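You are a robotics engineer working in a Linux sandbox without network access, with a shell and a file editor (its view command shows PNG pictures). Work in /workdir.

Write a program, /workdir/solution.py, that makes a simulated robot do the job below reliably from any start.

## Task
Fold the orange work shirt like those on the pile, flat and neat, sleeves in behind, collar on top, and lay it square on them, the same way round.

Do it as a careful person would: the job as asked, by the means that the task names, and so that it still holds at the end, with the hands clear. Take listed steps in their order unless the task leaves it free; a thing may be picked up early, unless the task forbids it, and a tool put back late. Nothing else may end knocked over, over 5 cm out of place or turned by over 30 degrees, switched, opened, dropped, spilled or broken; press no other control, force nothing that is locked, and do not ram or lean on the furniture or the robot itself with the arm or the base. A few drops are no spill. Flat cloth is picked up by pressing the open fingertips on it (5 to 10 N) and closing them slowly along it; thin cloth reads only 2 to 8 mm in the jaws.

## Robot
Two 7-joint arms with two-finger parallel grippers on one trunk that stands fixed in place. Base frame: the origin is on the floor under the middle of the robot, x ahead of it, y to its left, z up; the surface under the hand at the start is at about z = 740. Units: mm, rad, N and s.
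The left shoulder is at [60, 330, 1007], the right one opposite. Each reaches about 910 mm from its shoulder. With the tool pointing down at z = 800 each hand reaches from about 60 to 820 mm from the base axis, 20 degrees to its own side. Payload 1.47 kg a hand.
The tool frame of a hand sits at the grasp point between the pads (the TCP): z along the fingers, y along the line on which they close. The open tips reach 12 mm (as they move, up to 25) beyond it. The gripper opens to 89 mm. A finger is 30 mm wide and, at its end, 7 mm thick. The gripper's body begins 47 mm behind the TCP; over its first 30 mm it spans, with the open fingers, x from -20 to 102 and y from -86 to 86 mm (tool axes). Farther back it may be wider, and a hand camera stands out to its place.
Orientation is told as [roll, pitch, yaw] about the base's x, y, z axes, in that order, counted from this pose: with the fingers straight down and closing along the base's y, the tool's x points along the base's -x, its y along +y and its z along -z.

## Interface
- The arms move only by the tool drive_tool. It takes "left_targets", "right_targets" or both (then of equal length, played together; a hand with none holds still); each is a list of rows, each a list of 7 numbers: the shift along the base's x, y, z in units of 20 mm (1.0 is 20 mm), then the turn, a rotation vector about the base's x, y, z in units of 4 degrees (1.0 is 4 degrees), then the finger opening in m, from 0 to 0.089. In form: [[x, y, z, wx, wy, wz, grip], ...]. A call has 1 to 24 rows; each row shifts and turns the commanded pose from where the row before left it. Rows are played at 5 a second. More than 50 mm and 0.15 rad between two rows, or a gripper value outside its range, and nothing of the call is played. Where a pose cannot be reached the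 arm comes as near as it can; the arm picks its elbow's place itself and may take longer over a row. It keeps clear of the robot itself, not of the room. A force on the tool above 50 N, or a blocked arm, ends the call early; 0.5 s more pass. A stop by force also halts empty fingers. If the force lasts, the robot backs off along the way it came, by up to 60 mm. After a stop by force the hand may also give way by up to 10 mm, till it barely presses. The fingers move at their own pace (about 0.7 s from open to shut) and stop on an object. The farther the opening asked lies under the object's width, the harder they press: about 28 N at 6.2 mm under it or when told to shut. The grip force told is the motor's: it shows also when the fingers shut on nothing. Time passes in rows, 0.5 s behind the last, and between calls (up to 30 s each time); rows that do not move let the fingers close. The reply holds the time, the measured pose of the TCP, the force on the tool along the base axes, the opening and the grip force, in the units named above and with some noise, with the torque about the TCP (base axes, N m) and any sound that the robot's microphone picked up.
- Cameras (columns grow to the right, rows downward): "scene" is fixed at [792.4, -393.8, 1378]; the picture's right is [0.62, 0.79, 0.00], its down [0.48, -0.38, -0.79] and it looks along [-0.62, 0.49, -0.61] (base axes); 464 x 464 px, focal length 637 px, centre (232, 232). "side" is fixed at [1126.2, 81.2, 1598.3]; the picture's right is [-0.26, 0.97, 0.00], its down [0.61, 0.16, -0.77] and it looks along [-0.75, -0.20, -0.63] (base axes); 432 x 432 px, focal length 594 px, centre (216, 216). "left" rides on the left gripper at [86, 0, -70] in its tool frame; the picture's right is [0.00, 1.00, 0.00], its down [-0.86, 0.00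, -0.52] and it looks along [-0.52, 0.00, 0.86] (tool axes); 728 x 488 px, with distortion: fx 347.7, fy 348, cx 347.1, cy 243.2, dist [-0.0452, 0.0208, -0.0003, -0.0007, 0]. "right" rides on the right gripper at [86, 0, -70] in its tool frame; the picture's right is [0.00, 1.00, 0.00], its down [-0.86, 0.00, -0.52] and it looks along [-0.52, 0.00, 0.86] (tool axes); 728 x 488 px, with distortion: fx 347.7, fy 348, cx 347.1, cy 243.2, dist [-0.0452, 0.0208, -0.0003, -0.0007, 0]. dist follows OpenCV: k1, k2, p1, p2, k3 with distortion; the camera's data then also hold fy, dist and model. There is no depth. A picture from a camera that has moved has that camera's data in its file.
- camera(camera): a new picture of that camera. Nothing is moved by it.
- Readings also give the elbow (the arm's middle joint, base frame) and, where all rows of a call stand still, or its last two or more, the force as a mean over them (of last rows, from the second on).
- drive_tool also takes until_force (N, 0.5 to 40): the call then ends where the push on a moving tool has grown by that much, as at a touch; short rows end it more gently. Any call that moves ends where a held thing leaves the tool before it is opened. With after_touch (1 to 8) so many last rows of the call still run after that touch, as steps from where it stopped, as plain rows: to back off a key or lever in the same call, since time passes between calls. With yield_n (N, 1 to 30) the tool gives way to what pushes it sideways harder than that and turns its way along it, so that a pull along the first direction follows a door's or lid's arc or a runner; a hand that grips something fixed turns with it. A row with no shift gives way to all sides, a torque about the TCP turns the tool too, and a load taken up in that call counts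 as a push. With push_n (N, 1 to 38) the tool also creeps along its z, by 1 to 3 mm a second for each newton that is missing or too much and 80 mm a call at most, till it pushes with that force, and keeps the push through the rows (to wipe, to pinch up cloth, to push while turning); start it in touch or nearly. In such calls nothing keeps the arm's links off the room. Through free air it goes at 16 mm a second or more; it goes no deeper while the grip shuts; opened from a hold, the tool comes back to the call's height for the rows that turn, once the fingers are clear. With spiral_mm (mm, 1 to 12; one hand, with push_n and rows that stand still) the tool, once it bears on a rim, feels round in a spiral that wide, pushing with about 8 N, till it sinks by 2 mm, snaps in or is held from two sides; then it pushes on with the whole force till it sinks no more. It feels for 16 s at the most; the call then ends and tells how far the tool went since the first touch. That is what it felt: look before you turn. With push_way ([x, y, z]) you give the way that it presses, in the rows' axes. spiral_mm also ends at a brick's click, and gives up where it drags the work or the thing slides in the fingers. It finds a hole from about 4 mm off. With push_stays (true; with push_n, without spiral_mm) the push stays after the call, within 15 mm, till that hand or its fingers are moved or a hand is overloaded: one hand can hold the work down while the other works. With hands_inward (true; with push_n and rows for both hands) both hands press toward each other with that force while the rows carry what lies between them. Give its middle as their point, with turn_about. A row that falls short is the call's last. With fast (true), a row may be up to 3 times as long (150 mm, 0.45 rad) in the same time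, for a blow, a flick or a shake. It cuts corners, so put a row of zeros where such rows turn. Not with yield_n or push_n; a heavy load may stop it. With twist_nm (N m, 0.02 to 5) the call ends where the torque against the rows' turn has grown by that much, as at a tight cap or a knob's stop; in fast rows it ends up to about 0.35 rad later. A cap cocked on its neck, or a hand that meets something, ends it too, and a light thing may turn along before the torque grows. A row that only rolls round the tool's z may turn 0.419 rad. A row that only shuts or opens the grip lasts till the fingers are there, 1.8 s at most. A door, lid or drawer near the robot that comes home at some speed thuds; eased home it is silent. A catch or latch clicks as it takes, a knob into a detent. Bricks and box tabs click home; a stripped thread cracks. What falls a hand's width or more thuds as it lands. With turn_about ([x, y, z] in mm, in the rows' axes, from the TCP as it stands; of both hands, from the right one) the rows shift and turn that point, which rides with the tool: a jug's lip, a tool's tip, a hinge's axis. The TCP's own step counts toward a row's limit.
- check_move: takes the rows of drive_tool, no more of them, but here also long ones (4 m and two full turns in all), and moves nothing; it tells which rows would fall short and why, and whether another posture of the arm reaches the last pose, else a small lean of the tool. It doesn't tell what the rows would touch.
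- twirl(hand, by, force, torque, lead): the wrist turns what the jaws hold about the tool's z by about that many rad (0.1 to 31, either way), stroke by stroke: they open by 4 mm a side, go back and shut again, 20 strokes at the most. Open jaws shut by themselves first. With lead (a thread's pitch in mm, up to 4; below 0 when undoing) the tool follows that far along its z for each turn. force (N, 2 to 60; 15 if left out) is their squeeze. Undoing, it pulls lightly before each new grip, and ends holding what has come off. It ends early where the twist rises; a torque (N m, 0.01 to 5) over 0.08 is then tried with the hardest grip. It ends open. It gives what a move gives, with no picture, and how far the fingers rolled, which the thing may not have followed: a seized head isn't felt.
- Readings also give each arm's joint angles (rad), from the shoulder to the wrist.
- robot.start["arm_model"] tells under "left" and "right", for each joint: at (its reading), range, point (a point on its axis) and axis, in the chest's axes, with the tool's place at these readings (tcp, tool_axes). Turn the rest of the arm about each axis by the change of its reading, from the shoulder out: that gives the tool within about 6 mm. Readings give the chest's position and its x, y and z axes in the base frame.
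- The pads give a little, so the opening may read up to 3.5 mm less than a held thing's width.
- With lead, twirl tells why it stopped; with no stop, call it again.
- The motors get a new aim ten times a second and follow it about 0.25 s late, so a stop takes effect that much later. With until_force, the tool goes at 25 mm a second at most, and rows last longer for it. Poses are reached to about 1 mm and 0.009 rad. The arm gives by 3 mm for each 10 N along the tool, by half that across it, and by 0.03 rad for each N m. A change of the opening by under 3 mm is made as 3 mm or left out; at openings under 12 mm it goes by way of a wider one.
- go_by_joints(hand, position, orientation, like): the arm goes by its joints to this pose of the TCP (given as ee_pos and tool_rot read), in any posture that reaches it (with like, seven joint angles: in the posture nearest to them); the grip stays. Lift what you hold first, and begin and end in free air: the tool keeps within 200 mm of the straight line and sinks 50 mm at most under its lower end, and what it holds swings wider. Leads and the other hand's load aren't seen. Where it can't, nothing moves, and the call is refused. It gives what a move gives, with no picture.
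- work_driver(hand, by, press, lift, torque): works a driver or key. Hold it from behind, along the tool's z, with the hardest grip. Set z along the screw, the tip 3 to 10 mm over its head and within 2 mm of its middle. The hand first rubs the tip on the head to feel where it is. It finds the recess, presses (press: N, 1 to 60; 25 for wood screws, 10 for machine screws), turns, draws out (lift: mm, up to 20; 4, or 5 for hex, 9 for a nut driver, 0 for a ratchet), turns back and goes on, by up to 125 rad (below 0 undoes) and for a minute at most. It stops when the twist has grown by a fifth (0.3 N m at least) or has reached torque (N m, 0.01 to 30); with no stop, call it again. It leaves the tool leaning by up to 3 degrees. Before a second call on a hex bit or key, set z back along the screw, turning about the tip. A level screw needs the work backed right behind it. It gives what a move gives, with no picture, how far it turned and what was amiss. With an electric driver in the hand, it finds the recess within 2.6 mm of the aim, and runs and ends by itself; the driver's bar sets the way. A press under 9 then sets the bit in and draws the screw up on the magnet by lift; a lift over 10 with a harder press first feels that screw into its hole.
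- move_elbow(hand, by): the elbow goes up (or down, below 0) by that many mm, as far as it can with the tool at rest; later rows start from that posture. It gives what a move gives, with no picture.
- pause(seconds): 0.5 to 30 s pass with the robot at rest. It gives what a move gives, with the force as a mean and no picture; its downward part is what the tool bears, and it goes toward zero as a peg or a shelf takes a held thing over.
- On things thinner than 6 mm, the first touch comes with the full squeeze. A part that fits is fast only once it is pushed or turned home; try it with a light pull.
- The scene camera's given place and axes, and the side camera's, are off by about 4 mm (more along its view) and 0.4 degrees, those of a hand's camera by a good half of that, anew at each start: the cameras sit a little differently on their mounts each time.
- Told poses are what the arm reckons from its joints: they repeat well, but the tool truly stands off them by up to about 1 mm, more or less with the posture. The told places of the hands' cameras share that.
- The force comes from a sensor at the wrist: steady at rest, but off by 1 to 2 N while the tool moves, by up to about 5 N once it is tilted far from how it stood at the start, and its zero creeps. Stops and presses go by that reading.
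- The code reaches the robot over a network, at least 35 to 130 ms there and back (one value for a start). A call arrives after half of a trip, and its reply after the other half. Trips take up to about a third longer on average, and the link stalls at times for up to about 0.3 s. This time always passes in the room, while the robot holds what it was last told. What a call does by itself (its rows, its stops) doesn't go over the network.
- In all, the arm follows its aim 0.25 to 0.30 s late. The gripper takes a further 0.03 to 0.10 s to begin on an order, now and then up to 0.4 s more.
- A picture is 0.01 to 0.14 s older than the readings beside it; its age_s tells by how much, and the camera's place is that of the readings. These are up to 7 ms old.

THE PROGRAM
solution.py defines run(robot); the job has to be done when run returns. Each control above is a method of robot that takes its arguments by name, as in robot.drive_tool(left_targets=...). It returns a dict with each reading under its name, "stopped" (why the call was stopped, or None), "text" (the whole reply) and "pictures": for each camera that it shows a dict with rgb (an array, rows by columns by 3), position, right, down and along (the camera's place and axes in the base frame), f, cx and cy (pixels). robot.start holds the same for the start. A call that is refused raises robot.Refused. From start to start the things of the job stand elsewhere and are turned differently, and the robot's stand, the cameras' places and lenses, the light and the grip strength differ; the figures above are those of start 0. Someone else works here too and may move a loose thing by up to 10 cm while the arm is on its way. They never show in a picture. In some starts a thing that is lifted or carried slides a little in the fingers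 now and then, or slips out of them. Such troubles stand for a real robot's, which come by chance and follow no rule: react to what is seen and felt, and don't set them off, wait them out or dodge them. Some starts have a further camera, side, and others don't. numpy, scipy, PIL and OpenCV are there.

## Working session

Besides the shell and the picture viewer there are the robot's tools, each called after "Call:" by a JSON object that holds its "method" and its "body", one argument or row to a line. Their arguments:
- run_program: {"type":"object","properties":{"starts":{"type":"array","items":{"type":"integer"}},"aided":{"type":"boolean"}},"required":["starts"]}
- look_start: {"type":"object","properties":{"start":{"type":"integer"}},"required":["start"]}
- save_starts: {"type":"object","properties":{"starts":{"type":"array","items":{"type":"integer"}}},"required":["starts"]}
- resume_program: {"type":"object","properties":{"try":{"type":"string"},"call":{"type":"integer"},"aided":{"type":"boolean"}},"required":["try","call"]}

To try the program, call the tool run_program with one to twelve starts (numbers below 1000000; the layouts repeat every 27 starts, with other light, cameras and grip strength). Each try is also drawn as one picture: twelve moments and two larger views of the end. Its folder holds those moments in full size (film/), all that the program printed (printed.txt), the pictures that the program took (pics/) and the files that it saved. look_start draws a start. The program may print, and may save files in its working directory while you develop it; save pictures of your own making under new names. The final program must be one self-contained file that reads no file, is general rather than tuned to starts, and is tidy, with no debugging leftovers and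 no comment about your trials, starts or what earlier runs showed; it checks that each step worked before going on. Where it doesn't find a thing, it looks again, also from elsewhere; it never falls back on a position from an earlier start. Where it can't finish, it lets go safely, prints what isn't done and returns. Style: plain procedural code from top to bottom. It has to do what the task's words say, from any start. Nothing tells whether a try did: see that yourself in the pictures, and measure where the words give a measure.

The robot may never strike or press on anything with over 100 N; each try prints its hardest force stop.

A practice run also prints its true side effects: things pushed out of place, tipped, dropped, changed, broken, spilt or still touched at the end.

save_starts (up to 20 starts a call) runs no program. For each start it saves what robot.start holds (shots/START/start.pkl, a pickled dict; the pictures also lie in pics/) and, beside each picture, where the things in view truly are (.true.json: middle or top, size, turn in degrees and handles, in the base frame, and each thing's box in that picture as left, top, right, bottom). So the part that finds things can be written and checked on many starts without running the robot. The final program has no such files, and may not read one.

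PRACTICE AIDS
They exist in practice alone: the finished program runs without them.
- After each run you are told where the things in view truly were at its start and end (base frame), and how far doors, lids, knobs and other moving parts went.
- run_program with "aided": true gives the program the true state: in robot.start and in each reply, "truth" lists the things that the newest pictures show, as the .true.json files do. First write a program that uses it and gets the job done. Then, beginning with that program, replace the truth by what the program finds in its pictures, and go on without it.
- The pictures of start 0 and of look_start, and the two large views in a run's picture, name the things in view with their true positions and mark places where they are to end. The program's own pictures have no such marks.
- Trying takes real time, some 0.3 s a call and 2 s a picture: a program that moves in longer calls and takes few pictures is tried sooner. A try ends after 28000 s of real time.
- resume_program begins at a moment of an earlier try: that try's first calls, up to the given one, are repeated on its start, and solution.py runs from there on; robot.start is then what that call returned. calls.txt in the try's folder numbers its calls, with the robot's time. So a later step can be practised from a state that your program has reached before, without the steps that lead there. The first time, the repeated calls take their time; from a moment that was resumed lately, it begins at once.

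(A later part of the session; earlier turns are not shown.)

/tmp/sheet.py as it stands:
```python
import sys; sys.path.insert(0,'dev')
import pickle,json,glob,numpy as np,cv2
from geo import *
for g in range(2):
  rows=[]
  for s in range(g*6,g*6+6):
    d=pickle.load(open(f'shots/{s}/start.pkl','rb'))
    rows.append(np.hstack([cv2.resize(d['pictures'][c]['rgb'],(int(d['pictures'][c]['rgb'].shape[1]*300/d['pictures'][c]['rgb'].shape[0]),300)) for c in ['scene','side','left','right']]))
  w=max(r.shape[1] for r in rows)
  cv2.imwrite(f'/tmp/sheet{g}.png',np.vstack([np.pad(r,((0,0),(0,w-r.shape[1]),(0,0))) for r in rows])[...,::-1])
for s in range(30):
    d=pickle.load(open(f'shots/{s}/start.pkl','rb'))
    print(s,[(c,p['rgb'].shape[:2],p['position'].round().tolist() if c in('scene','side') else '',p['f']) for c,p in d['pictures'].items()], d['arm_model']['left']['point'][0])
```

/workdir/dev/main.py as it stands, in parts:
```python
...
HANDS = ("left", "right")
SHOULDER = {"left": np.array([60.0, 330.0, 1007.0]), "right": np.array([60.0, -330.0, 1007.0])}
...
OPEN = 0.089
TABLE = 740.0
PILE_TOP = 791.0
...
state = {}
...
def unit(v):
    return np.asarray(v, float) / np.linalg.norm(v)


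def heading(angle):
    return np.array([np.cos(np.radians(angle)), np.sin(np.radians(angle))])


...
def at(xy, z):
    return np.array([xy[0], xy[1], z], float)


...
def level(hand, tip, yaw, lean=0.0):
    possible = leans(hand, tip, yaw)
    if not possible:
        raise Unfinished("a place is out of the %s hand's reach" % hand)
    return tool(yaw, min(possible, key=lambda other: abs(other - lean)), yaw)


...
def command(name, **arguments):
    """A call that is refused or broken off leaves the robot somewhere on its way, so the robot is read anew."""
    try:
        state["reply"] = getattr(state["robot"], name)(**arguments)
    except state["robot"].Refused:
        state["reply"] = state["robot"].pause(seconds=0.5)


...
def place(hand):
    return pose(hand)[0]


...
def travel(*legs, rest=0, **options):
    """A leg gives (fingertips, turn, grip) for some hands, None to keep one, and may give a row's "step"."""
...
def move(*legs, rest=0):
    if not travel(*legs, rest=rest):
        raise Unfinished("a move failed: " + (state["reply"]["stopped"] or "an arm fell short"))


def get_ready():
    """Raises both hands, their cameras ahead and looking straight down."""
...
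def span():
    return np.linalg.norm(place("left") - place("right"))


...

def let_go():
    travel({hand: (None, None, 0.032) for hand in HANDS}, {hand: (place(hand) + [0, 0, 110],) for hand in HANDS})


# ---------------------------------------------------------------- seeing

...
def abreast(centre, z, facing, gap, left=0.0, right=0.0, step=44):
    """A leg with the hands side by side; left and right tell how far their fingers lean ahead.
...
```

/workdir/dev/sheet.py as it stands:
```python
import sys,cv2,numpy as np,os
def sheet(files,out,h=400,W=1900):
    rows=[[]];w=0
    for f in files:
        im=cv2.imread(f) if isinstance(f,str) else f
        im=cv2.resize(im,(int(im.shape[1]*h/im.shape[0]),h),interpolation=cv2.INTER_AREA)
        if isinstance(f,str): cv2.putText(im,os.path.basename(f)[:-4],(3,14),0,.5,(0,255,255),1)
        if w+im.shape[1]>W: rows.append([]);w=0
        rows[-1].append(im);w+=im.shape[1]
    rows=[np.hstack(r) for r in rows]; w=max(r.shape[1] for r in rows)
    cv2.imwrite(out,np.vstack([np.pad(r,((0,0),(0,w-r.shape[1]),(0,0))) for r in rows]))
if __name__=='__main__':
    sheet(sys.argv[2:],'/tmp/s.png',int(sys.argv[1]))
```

Call:
{"method": "run_program", "body": {
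  "starts": [120,147,174,143,158,146,160,154,135,148],
  "aided": true
}}

```text
start 120: the program ran to its end; ended at 156 s after 83 calls; force stops 0; side effects: none; picture: runs/047_start120/film.png
truly, at the start (base frame, mm): orange work shirt middle [579.0, 85.0, 759.0], its own corners (two of the hem, then the upper outer ends) [[560.0, 335.0, 742.0], [448.0, -98.0, 745.0], [620.0, -110.0, 741.0], [646.0, 274.0, 741.0]], the middle of its top edge [677.0, 38.0, 742.0], 37% lying open; folded orange work shirt middle [601.0, -459.0, 789.0], turned -89.0 degrees; folded orange work shirt middle [611.0, -450.0, 769.0], turned -88.0 degrees; folded orange work shirt middle [608.0, -459.0, 749.0], turned -91.0 degrees
truly, at the end (base frame, mm): orange work shirt middle [590.0, -454.0, 810.0], its own corners (two of the hem, then the upper outer ends) [[718.0, -425.0, 800.0], [709.0, -477.0, 804.0], [674.0, -391.0, 801.0], [641.0, -507.0, 808.0]], the middle of its top edge [781.0, -448.0, 801.0], 29% lying open; folded orange work shirt middle [604.0, -456.0, 789.0], turned -90.0 degrees
   measure_half -> [{'left': [743, 305], 'right': [696, 66]}, 361.6, None]
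   measure_half -> [{'left': [742, 304], 'right': [695, 67]}, 361.8, None]
   pile_shift -> [0, 0]
   measure_folded -> [[6, 0, 14, 6], 3.5, 143.0]

start 147: the program ran to its end; ended at 166 s after 85 calls; force stops 0; side effects: none; picture: runs/047_start147/film.png
truly, at the start (base frame, mm): orange work shirt middle [579.0, 85.0, 759.0], its own corners (two of the hem, then the upper outer ends) [[560.0, 335.0, 742.0], [448.0, -98.0, 745.0], [620.0, -110.0, 741.0], [646.0, 274.0, 741.0]], the middle of its top edge [677.0, 38.0, 742.0], 37% lying open; folded orange work shirt middle [601.0, -459.0, 789.0], turned -89.0 degrees; folded orange work shirt middle [611.0, -450.0, 769.0], turned -88.0 degrees; folded orange work shirt middle [608.0, -459.0, 749.0], turned -91.0 degrees
truly, at the end (base frame, mm): orange work shirt middle [586.0, -456.0, 810.0], its own corners (two of the hem, then the upper outer ends) [[701.0, -449.0, 800.0], [713.0, -517.0, 803.0], [652.0, -404.0, 800.0], [650.0, -503.0, 810.0]], the middle of its top edge [771.0, -451.0, 800.0], 29% lying open; folded orange work shirt middle [603.0, -455.0, 789.0], turned -90.0 degrees
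   measure_half -> [{'left': [727, 312], 'right': [691, 65]}, 355.3, None]
   measure_half -> [{'left': [727, 312], 'right': [691, 66]}, 355.5, None]
   pile_shift -> [0, 0]
   measure_folded -> [[12, 6, 12, 6], 0.1, 141.0]

start 174: the program ran to its end; ended at 167 s after 83 calls; force stops 0; side effects: none; picture: runs/047_start174/film.png
truly, at the start (base frame, mm): orange work shirt middle [579.0, 85.0, 759.0], its own corners (two of the hem, then the upper outer ends) [[560.0, 335.0, 742.0], [448.0, -98.0, 745.0], [620.0, -110.0, 741.0], [646.0, 274.0, 741.0]], the middle of its top edge [677.0, 38.0, 742.0], 37% lying open; folded orange work shirt middle [601.0, -459.0, 789.0], turned -89.0 degrees; folded orange work shirt middle [611.0, -450.0, 769.0], turned -88.0 degrees; folded orange work shirt middle [608.0, -459.0, 749.0], turned -91.0 degrees
truly, at the end (base frame, mm): orange work shirt middle [585.0, -459.0, 809.0], its own corners (two of the hem, then the upper outer ends) [[716.0, -438.0, 801.0], [715.0, -487.0, 803.0], [664.0, -392.0, 800.0], [627.0, -511.0, 810.0]], the middle of its top edge [771.0, -457.0, 800.0], 29% lying open; folded orange work shirt middle [601.0, -460.0, 789.0], turned -90.0 degrees
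   measure_half -> [{'left': [738, 306], 'right': [693, 64]}, 358.1, None]
   measure_half -> [{'left': [738, 306], 'right': [693, 64]}, 357.9, None]
   pile_shift -> [0, 0]
   measure_folded -> [[8, 2, 14, 6], -2.0, 144.0]

start 143: the program ran to its end; ended at 158 s after 82 calls; force stops 0; side effects: none; picture: runs/047_start143/film.png
truly, at the start (base frame, mm): orange work shirt middle [544.0, 87.0, 759.0], its own corners (two of the hem, then the upper outer ends) [[520.0, 336.0, 742.0], [418.0, -99.0, 745.0], [590.0, -106.0, 741.0], [607.0, 277.0, 741.0]], the middle of its top edge [644.0, 43.0, 742.0], 37% lying open
truly, at the end (base frame, mm): orange work shirt middle [561.0, -440.0, 810.0], its own corners (two of the hem, then the upper outer ends) [[697.0, -433.0, 809.0], [697.0, -506.0, 800.0], [646.0, -387.0, 801.0], [589.0, -490.0, 808.0]], the middle of its top edge [741.0, -462.0, 801.0], 28% lying open; folded orange work shirt middle [569.0, -441.0, 789.0], turned -100.0 degrees
#25 d2 t=49.6/747 l[757, 154, 875] F[-0.9, 0.0, -1.0] w4.5 J-0.4,1.3,0.9,0.9,0.1,1.2,-1.7 r[369, 179, 882] F[0.3, -0.4, 0.1] w2.8 J1.2,0.9,-0.1,0.9,-0.1,1.7,2.9 STOP stopped in row 2 (left hand): the arm was blocked (arm near the other arm); the commanded 
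   measure_half -> [{'left': [732, 310], 'right': [694, 63]}, 354.7, None]
   measure_half -> [{'left': [732, 310], 'right': [694, 64]}, 354.9, None]
   pile_shift -> [0, 0]
   measure_folded -> [[-1, -2, 13, 3], 4.0, 143.4]

start 158: the program ran to its end; ended at 170 s after 92 calls; force stops 0; side effects: none; picture: runs/047_start158/film.png
truly, at the start (base frame, mm): orange work shirt middle [508.0, -92.0, 759.0], its own corners (two of the hem, then the upper outer ends) [[370.0, 116.0, 742.0], [483.0, -316.0, 745.0], [639.0, -242.0, 741.0], [475.0, 105.0, 741.0]], the middle of its top edge [617.0, -85.0, 742.0], 37% lying open; folded orange work shirt middle [650.0, -602.0, 789.0], turned -97.0 degrees; folded orange work shirt middle [662.0, -603.0, 769.0], turned -96.0 degrees
truly, at the end (base frame, mm): orange work shirt middle [622.0, -609.0, 810.0], its own corners (two of the hem, then the upper outer ends) [[746.0, -614.0, 801.0], [736.0, -672.0, 804.0], [693.0, -562.0, 800.0], [676.0, -668.0, 807.0]], the middle of its top edge [806.0, -627.0, 800.0], 29% lying open; folded orange work shirt middle [639.0, -607.0, 789.0], turned -97.0 degrees
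   measure_half -> [{'left': [682, 319], 'right': [664, 77]}, 361.4, None]
   measure_half -> [{'left': [682, 319], 'right': [664, 76]}, 361.2, None]
   pile_shift -> [0, 0]
Not done: a move failed: an arm fell short

start 146: the program ran to its end; ended at 168 s after 86 calls; force stops 0; side effects: none; picture: runs/047_start146/film.png
truly, at the start (base frame, mm): orange work shirt middle [518.0, 26.0, 759.0], its own corners (two of the hem, then the upper outer ends) [[509.0, 275.0, 742.0], [381.0, -153.0, 745.0], [553.0, -170.0, 741.0], [593.0, 212.0, 741.0]], the middle of its top edge [616.0, -25.0, 742.0], 37% lying open
truly, at the end (base frame, mm): orange work shirt middle [507.0, -566.0, 811.0], its own corners (two of the hem, then the upper outer ends) [[618.0, -510.0, 804.0], [642.0, -575.0, 804.0], [554.0, -488.0, 800.0], [575.0, -601.0, 817.0]], the middle of its top edge [686.0, -507.0, 800.0], 29% lying open; folded orange work shirt middle [515.0, -561.0, 789.0], turned -72.0 degrees
   measure_half -> [{'left': [708, 318], 'right': [682, 74]}, 359.1, None]
   measure_half -> [{'left': [707, 318], 'right': [681, 75]}, 359.5, None]
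   pile_shift -> [0, 0]
   measure_folded -> [[4, 2, 16, 4], -5.0, 144.0]

start 160: the program ran to its end; ended at 150 s after 89 calls; force stops 0; side effects: none; picture: runs/047_start160/film.png
truly, at the start (base frame, mm): orange work shirt middle [510.0, -37.0, 759.0], its own corners (two of the hem, then the upper outer ends) [[500.0, 213.0, 742.0], [372.0, -216.0, 745.0], [543.0, -233.0, 741.0], [584.0, 148.0, 741.0]], the middle of its top edge [607.0, -88.0, 742.0], 37% lying open; folded orange work shirt middle [429.0, -570.0, 789.0], turned -94.0 degrees; folded orange work shirt middle [441.0, -567.0, 769.0], turned -93.0 degrees; folded orange work shirt middle [435.0, -576.0, 749.0], turned -96.0 degrees
truly, at the end (base frame, mm): orange work shirt middle [421.0, -576.0, 809.0], its own corners (two of the hem, then the upper outer ends) [[560.0, -549.0, 800.0], [549.0, -610.0, 802.0], [499.0, -516.0, 800.0], [463.0, -628.0, 808.0]], the middle of its top edge [606.0, -581.0, 800.0], 29% lying open
   measure_half -> [{'left': [698, 317], 'right': [672, 76]}, 362.4, None]
   measure_half -> [{'left': [698, 317], 'right': [671, 76]}, 362.3, None]
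   pile_shift -> [0, 0]
   measure_folded -> [[1, 4, 14, 2], 2.9, 144.0]

start 154: the program ran to its end; ended at 163 s after 85 calls; force stops 0; side effects: none; picture: runs/047_start154/film.png
truly, at the start (base frame, mm): orange work shirt middle [386.0, -1.0, 759.0], its own corners (two of the hem, then the upper outer ends) [[270.0, 221.0, 742.0], [339.0, -221.0, 745.0], [501.0, -163.0, 741.0], [373.0, 199.0, 741.0]], the middle of its top edge [496.0, -5.0, 742.0], 37% lying open; folded orange work shirt middle [530.0, -524.0, 789.0], turned -99.0 degrees; folded orange work shirt middle [542.0, -527.0, 769.0], turned -98.0 degrees
truly, at the end (base frame, mm): orange work shirt middle [528.0, -534.0, 809.0], its own corners (two of the hem, then the upper outer ends) [[650.0, -533.0, 800.0], [658.0, -591.0, 802.0], [606.0, -483.0, 800.0], [564.0, -573.0, 805.0]], the middle of its top edge [713.0, -556.0, 800.0], 29% lying open; folded orange work shirt middle [536.0, -530.0, 789.0], turned -99.0 degrees
   measure_half -> [{'left': [683, 323], 'right': [669, 80]}, 361.4, None]
   measure_half -> [{'left': [684, 323], 'right': [671, 80]}, 361.5, None]
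   pile_shift -> [0, 0]
   measure_folded -> [[-2, 6, 14, 0], 0.8, 141.7]

start 135: the program ran to its end; ended at 164 s after 90 calls; force stops 0; side effects: none; picture: runs/047_start135/film.png
truly, at the start (base frame, mm): orange work shirt middle [408.0, -37.0, 759.0], its own corners (two of the hem, then the upper outer ends) [[287.0, 182.0, 742.0], [366.0, -258.0, 745.0], [527.0, -197.0, 741.0], [391.0, 163.0, 741.0]], the middle of its top edge [518.0, -38.0, 742.0], 37% lying open; folded orange work shirt middle [506.0, -603.0, 789.0], turned -84.0 degrees; folded orange work shirt middle [515.0, -589.0, 769.0], turned -83.0 degrees; folded orange work shirt middle [511.0, -597.0, 749.0], turned -85.0 degrees
truly, at the end (base frame, mm): orange work shirt middle [494.0, -608.0, 810.0], its own corners (two of the hem, then the upper outer ends) [[622.0, -583.0, 800.0], [636.0, -656.0, 800.0], [531.0, -560.0, 800.0], [566.0, -650.0, 804.0]], the middle of its top edge [672.0, -590.0, 800.0], 29% lying open; folded orange work shirt middle [509.0, -605.0, 789.0], turned -83.0 degrees
   measure_half -> [{'left': [664, 319], 'right': [657, 68]}, 353.0, None]
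   measure_half -> [{'left': [665, 319], 'right': [658, 68]}, 353.4, None]
   pile_shift -> [0, 0]
   measure_folded -> [[2, 9, 8, 5], -5.5, 146.1]

start 148: the program ran to its end; ended at 154 s after 84 calls; force stops 0; side effects: none; picture: runs/047_start148/film.png
truly, at the start (base frame, mm): orange work shirt middle [455.0, 110.0, 759.0], its own corners (two of the hem, then the upper outer ends) [[394.0, 352.0, 742.0], [357.0, -93.0, 745.0], [529.0, -75.0, 741.0], [489.0, 307.0, 741.0]], the middle of its top edge [561.0, 81.0, 742.0], 37% lying open
truly, at the end (base frame, mm): orange work shirt middle [551.0, -450.0, 809.0], its own corners (two of the hem, then the upper outer ends) [[659.0, -400.0, 800.0], [688.0, -455.0, 804.0], [607.0, -370.0, 800.0], [615.0, -475.0, 807.0]], the middle of its top edge [730.0, -391.0, 801.0], 30% lying open; folded orange work shirt middle [564.0, -442.0, 789.0], turned -74.0 degrees
   measure_half -> [{'left': [696, 316], 'right': [678, 76]}, 363.9, None]
   measure_half -> [{'left': [695, 316], 'right': [677, 76]}, 364.0, None]
   pile_shift -> [0, 0]
   measure_folded -> [[8, 7, 12, 2], 1.7, 144.0]
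```

```bash
cd /workdir && grep -E "^#2[0-9]" runs/047_start143/log.txt | cut -c1-330; echo; grep -A22 "pile_shift" runs/047_start158/log.txt | cut -c1-250; grep -B12 "pile_shift" runs/047_start158/log.txt | cut -c1-250; python3 dev/fin.py runs/047_*
```

```text
#20 d2 t=37.4/549 l[710, -90, 1381] F[-0.9, -0.2, -0.9] w4.8 J0.4,0.6,0.3,0.8,-0.3,0.5,-1.0 r[345, -78, 1395] F[2.1, 0.0, -1.0] w3.1 J0.5,-0.1,0.2,1.0,0.0,1.9,2.3 
#21 d2 t=38.5/566 l[714, -90, 1381] F[-2.1, -0.1, -1.0] w4.8 J0.4,0.6,0.3,0.8,-0.3,0.5,-1.0 r[342, -78, 1396] F[2.4, -0.3, -1.2] w3.1 J0.5,-0.1,0.2,1.0,0.0,1.9,2.4 
#22 d12 t=42.4/632 l[746, 210, 1194] F[-0.9, -0.1, -0.7] w4.8 J0.0,0.5,0.3,1.0,-0.1,1.2,-1.4 r[377, 223, 1169] F[1.0, 0.5, -0.5] w3.1 J0.6,0.1,0.4,1.7,0.6,0.7,2.3 
#23 d12 t=45.4/685 l[760, 257, 978] F[-0.8, 0.2, -0.5] w4.5 J-0.1,0.8,0.3,0.9,-0.1,1.3,-1.5 r[380, 272, 962] F[0.5, 0.6, -0.1] w2.8 J1.0,0.4,0.1,1.7,0.3,0.6,2.4 
#24 d9 t=48.4/728 l[754, 156, 875] F[-0.7, 0.7, -1.0] w4.5 J-0.4,1.2,0.8,0.9,0.2,1.2,-1.7 r[371, 179, 882] F[0.3, 0.3, 0.1] w2.8 J1.2,0.9,-0.1,0.9,-0.2,1.7,2.9 
#25 d2 t=49.6/747 l[757, 154, 875] F[-0.9, 0.0, -1.0] w4.5 J-0.4,1.3,0.9,0.9,0.1,1.2,-1.7 r[369, 179, 882] F[0.3, -0.4, 0.1] w2.8 J1.2,0.9,-0.1,0.9,-0.1,1.7,2.9 STOP stopped in row 2 (left hand): the arm was blocked (arm near the other arm); the commanded 
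#26 d7 t=51.9/784 l[747, 74, 784] F[-0.5, 0.3, -1.0] w4.5 J-0.2,1.3,0.8,0.9,-0.0,1.0,-1.6 r[370, 106, 783] F[-0.2, -0.1, 0.0] w2.8 J1.1,1.1,-0.1,1.0,-0.1,1.8,2.8 
#27 d4 t=54.8/812 l[747, 76, 893] F[0.1, 0.2, -0.8] w32.5 J-0.2,1.2,0.9,0.9,-0.1,1.2,-1.4 r[370, 106, 892] F[-0.1, 0.4, -0.2] w31.9 J1.1,1.0,-0.2,0.8,-0.1,2.0,2.8 
#28 d12 t=58.6/816 l[570, 265, 1174] F[0.1, -0.2, -0.4] w88.8 J-1.2,-0.6,0.9,1.9,0.8,1.1,-0.6 r[516, 16, 1174] F[0.0, -0.1, 0.0] w88.8 J0.9,0.1,-0.1,1.4,-0.5,1.3,1.1 
#29 d2 t=59.7/818 l[541, 295, 1222] F[0.3, -0.1, -0.3] w88.8 J-1.2,-0.7,0.8,1.8,0.7,1.3,-0.4 r[542, 1, 1222] F[0.4, 0.4, -0.3] w88.8 J0.9,0.1,-0.1,1.4,-0.3,1.3,0.8 

   pile_shift -> [0, 0]
#65 d12 t=119.0/1273 l[472, -235, 1081] F[0.2, -0.1, -0.7] w6.8 J0.1,1.3,1.7,1.1,-0.6,1.3,0.6 r[662, -388, 1088] F[-0.4, 0.1, -0.7] w5.8 J0.5,0.7,-1.2,1.1,0.7,1.7,0.1 
#66 d12 t=122.8/1356 l[482, -201, 1010] F[0.2, 0.1, -0.4] w6.8 J-0.1,1.3,1.7,1.2,-0.7,1.2,0.6 r[672, -351, 1018] F[0.0, 0.5, -0.6] w5.8 J0.6,0.8,-1.2,1.2,0.7,1.6,0.2 
#67 d9 t=125.2/1425 l[569, -64, 841] F[-0.7, -1.3, 1.8] w6.8 J-0.2,1.3,1.4,1.3,-1.0,1.3,0.5 r[765, -202, 842] F[-0.6, -0.5, 1.6] w5.8 J0.6,1.2,-0.9,0.9,0.9,1.3,0.4 
#68 d4 t=128.4/1470 l[568, -64, 949] F[0.2, 0.1, -0.2] w32.0 J-0.1,1.1,1.5,1.2,-0.9,1.5,0.5 r[764, -203, 951] F[0.0, 0.2, -0.2] w31.7 J0.3,1.2,-0.7,0.3,0.7,1.6,0.6 
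#69 d11 t=131.3/1474 l[437, 300, 1221] F[-0.3, 0.1, -0.3] w32.0 J-1.6,1.1,2.6,2.0,-1.0,1.7,0.8 
#70 d8 t=132.9/1475 r[748, -203, 976] F[0.0, 0.2, -0.4] w88.9 J0.1,1.3,-0.7,-0.0,0.7,1.8,0.7 
#71 d4 t=133.7/1477 r[748, -204, 978] F[0.1, 0.0, -0.4] w88.9 J0.1,1.3,-0.7,-0.1,0.7,1.8,0.7 
#72 d4 t=134.5/1478 r[748, -204, 981] F[0.1, 0.3, -0.8] w88.9 J0.2,1.3,-0.7,-0.0,0.7,1.8,0.7 
#73 d4 t=135.2/1478 r[747, -205, 984] F[-0.1, -0.2, -0.3] w88.9 J0.1,1.3,-0.7,-0.1,0.7,1.8,0.7 
Not done: a move failed: an arm fell short
#74 d5 t=136.4/1481 l[445, 300, 1225] F[0.0, 0.1, -0.3] w32.0 J-1.4,0.8,2.4,1.7,-0.8,1.9,0.7 r[748, -204, 998] F[0.3, 0.1, 0.0] w88.9 J0.1,1.3,-0.7,-0.1,0.7,1.8,0.7 
#75 d3 t=137.6/1482 l[448, 301, 1224] F[-0.1, -0.1, -0.1] w32.0 J-1.4,0.8,2.3,1.5,-0.7,2.0,0.7 r[748, -205, 1002] F[0.1, 0.1, -0.6] w88.9 J0.1,1.3,-0.7,-0.1,0.7,1.8,0.7 
#76 d2 t=138.6/1484 l[448, 300, 1225] F[-0.3, -0.1, -0.5] w32.0 J-1.4,0.8,2.3,1.5,-0.7,2.0,0.7 r[748, -206, 1006] F[0.2, -0.3, -0.5] w88.9 J0.1,1.2,-0.7,-0.1,0.7,1.8,0.7 
#77 g0 t=141.9/1487 l[450, 250, 1300] F[-0.2, -0.1, -0.4] w32.0 J0.3,-0.5,0.0,1.7,-0.1,1.4,0.3 r[748, -205, 1006] F[0.3, 0.2, -0.1] w88.9 J0.1,1.2,-0.7,-0.1,0.7,1.8,0.7 
#78 g0 t=145.5/1491 l[450, 250, 1300] F[-0.1, -0.1, -0.3] w32.0 J0.3,-0.5,0.0,1.7,-0.1,1.4,0.3 r[451, -250, 1300] F[0.4, -0.2, -1.1] w88.9 J0.3,-0.5,-0.0,1.7,-0.1,1.4,0.3 
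#79 d4 t=147.7/1495 r[572, -246, 1223] F[-0.3, -0.5, -1.2] w88.9 J0.3,-0.2,-0.1,1.7,-0.1,1.1,0.2 
   truth own [[726, -303, 801], [691, -350, 804], [701, -232, 800], [638, -320, 807]] neck [774.0, -339.0, 800.0] top 836.0 corners [[836, -210, 816], [561, -41, 817], [409, -257, 821], [688, -459, 808]]
   view 12 809.0
   find_pile -> [[628, -247], -32.4, 379.4, 'mask']
#81 d9 t=151.0/1500 r[635, -22, 928] F[0.4, 0.5, -0.1] w88.9 J0.5,0.8,0.1,1.0,-0.1,1.4,-0.5 
#82 d2 t=152.1/1501 r[634, -20, 858] F[-0.1, 0.7, 0.5] w88.9 J0.5,0.9,0.1,1.0,-0.1,1.4,-0.4 
#83 d4 t=156.8/1508 r[635, -21, 759] F[0.0, 0.4, 0.2] w88.9 J0.5,1.0,0.1,1.1,-0.2,1.2,-0.4 
   truth pile [632.0, -250.0, 789.0] -33.0
   view 10 750.0
   mismatch -> 0.0
#57 d4 t=100.5/893 l[682, 319, 783] F[-0.1, -0.1, -0.2] w67.7 J-0.4,0.8,0.5,1.5,-0.5,0.9,-1.4 r[664, 73, 782] F[0.5, 0.3, -0.2] w67.7 J0.9,1.3,-1.0,0.9,1.2,1.3,1.8 
#58 d12 t=104.7/965 l[685, 318, 770] F[0.2, -0.1, 7.2] w12.2 J-0.4,0.8,0.5,1.5,-0.5,0.9,-1.3 r[666, 74, 772] F[1.1, 0.4, 7.0] w12.2 J0.9,1.3,-1.0,0.8,1.2,1.3,1.8 
#59 d2 t=106.3/1006 l[685, 318, 770] F[-0.8, -0.7, 7.6] w7.6 J-0.4,0.8,0.5,1.5,-0.5,0.9,-1.4 r[666, 74, 772] F[0.2, 0.3, 6.4] w6.8 J0.9,1.3,-1.0,0.8,1.2,1.3,1.8 
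#60 d3 t=107.5/1032 l[662, 319, 844] F[-0.2, -0.3, -0.4] w7.6 J-0.4,0.7,0.6,1.6,-0.4,1.0,-1.4 r[644, 74, 846] F[-0.3, 0.1, -0.4] w6.8 J1.0,1.2,-1.1,1.0,1.1,1.4,1.8 
#61 d12 t=110.6/1101 l[471, 235, 1262] F[-0.3, -0.7, -1.4] w7.2 J-0.5,0.0,0.7,1.2,-0.0,1.9,-0.9 r[568, 9, 1259] F[0.4, -0.3, -1.1] w6.5 J1.3,0.6,-1.4,1.0,0.8,1.6,1.4 
#62 d10 t=113.4/1159 l[650, 59, 1310] F[2.3, -1.6, -1.3] w7.2 J-0.1,0.4,0.8,0.9,-0.2,1.3,0.0 r[842, -91, 1302] F[-1.9, -0.5, -2.3] w6.1 J0.7,0.8,-1.0,0.8,1.1,0.5,0.4 
#63 m0 t=115.0/1190 l[650, 60, 1311] F[2.7, -2.0, -1.8] w7.2 J-0.3,0.8,1.7,0.9,-1.0,1.5,0.3 r[842, -91, 1301] F[-1.5, -0.1, -2.2] w6.1 J0.7,0.8,-1.0,0.8,1.2,0.5,0.4 
   truth own [[891, -98, 1198], [890, -118, 963], [841, -79, 849], [848, -46, 1126]] neck [906.0, -160.0, 1208.0] top 1334.0 corners [[929, -181, 1134], [666, 87, 1226], [655, -28, 1002], [929, -181, 1134]]
   view 11 791.0
   pile_shift -> [0, 0]
```

View /workdir/runs/047_start158/film.png

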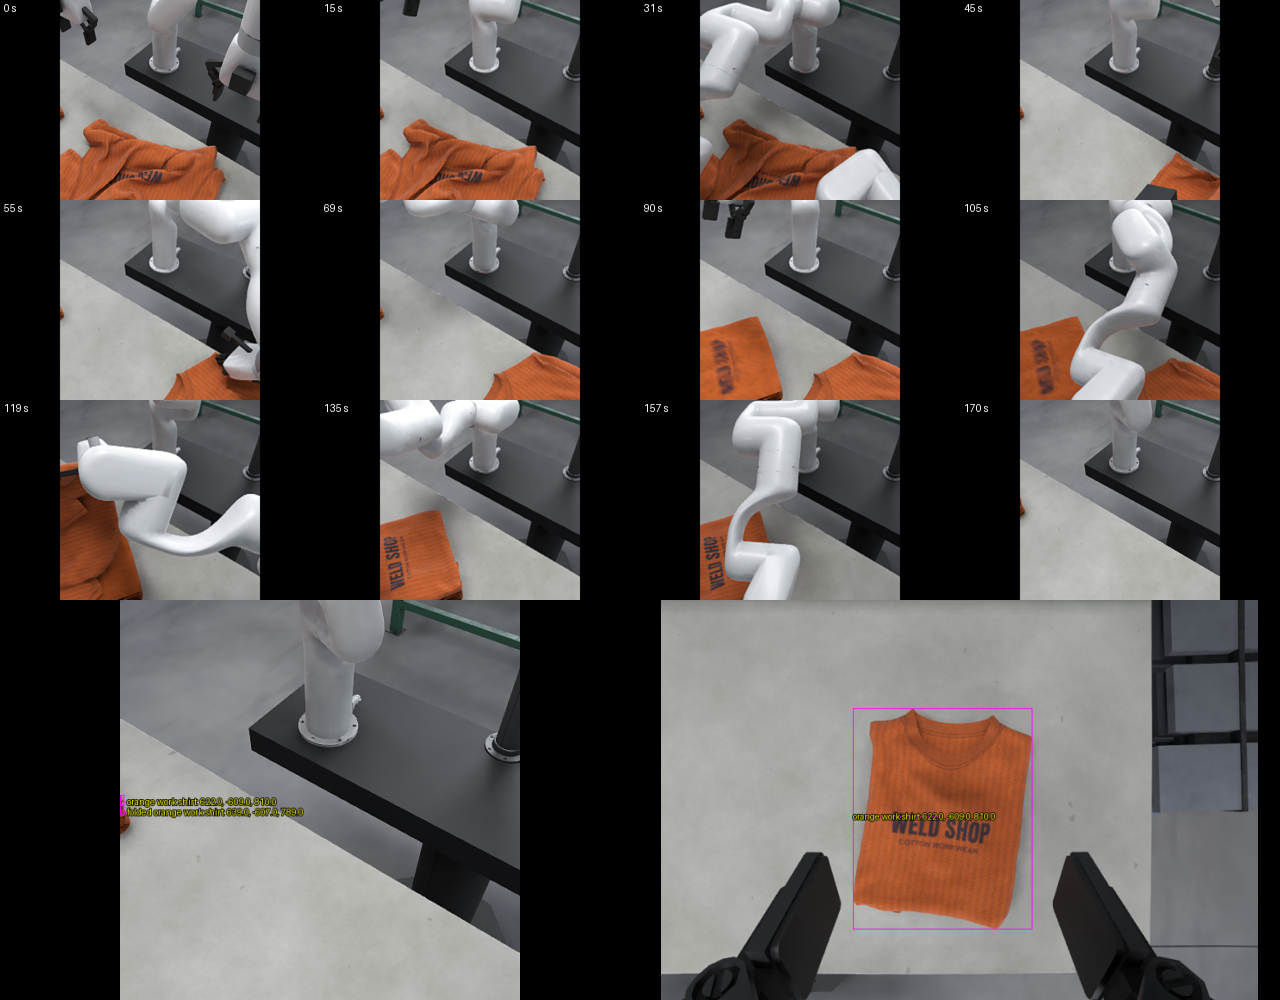

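```bash
cd /workdir && python3 - <<'E'
p='dev/main.py'; s=open(p).read()
old='''def let_go():
    travel({hand: (None, None, 0.032) for hand in HANDS}, {hand: (place(hand) + [0, 0, 110],) for hand in HANDS})
'''
new='''def let_go():
    """Opens the hands and lifts them off, in the end toward their shoulders, so that no arm is stretched straight."""
    travel({hand: (None, None, 0.032) for hand in HANDS}, {hand: (place(hand) + [0, 0, 42],) for hand in HANDS},
           {hand: (place(hand) + at(40 * unit((SHOULDER[hand] - place(hand))[:2]), 110),) for hand in HANDS})
'''
assert old in s; s=s.replace(old,new)
open(p,'w').write(s)
E
cat > dev/t_arms.py <<'E'

def _trial(farther, by, length, gap=368, where=0):
    get_ready()
    spots = {"left": np.array([600 + 130 * farther, 230]), "right": np.array([610 + 130 * farther, -100])}
    move({hand: (at(xy, TABLE + 100), level(hand, at(xy, TABLE), 2), OPEN) for hand, xy in spots.items()})
    centre, yaw = (place("left") + place("right"))[:2] / 2, 2
    crease, facing = np.array([533 + 54 * farther, 326]), -90 - 6 * farther

    def laying(left_of_crease, z, gap, left, right, step):
        return abreast(crease - left_of_crease * heading(facing), z, facing, gap, left, right, step)
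    print("TRIAL", farther, by, length, gap)
    move(abreast(centre - [50, 0], 975, yaw - 15, gap - 20), abreast(np.array([500, 0]), 1315, -55, gap),
         laying(-415, 1372, gap, 0, 0, 44), rest=1)
    if by:
        command("move_elbow", hand="left", by=by)
    turning = TABLE + length - 94
    move(laying(-340, 1272, gap, 0, -20, 40), laying(-140, 1230, gap, 0, -45, 40), laying(-5, turning + 30, gap, 0, -55, 40),
         laying(0, turning, gap, 0, -55, 15), laying(-72, turning - 60, gap, 10, -25, 30),
         laying(180 - length, 860, gap, 55, 55, 30), rest=1)
    for more in (26, 16, 12):
        more = more / 2 * unit(place("left") - place("right"))
        travel({"left": (place("left") + more,), "right": (place("right") - more,)}, rest=1)
    taut = span()
    travel(laying(128 - length, 825, taut, 55, 55, 25))
    travel({hand: (place(hand) + [0, 0, 100],) for hand in HANDS})


def _run(robot):
    state.update(robot=robot, reply=robot.start, grip=dict.fromkeys(HANDS, OPEN), top=PILE_TOP, overhang=0)
    for farther in (1, 0.85, 0.5, 0):
        for by in (0, -25, -50):
            try:
                _trial(farther, by, 354)
            except Unfinished as e:
                print("FAIL", e)
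E
cat dev/main.py dev/wrap.py dev/t_arms.py > solution.py
```

```text
(no output)
```

Call:
{"method": "run_program", "body": {
  "starts": [143],
  "aided": true
}}

```text
start 143: the program ran to its end; ended at 431 s after 172 calls; force stops 0; side effects: none; picture: runs/048_start143/film.png
truly, at the start (base frame, mm): orange work shirt middle [544.0, 87.0, 759.0], its own corners (two of the hem, then the upper outer ends) [[520.0, 336.0, 742.0], [418.0, -99.0, 745.0], [590.0, -106.0, 741.0], [607.0, 277.0, 741.0]], the middle of its top edge [644.0, 43.0, 742.0], 37% lying open
truly, at the end (base frame, mm): orange work shirt middle [544.0, 87.0, 759.0], its own corners (two of the hem, then the upper outer ends) [[520.0, 336.0, 742.0], [418.0, -99.0, 745.0], [590.0, -106.0, 741.0], [607.0, 277.0, 741.0]], the middle of its top edge [644.0, 43.0, 742.0], 37% lying open
TRIAL 1 0 354 368
TRIAL 1 -25 354 368
TRIAL 1 -50 354 368
TRIAL 0.85 0 354 368
TRIAL 0.85 -25 354 368
TRIAL 0.85 -50 354 368
TRIAL 0.5 0 354 368
TRIAL 0.5 -25 354 368
TRIAL 0.5 -50 354 368
TRIAL 0 0 354 368
TRIAL 0 -25 354 368
TRIAL 0 -50 354 368
```

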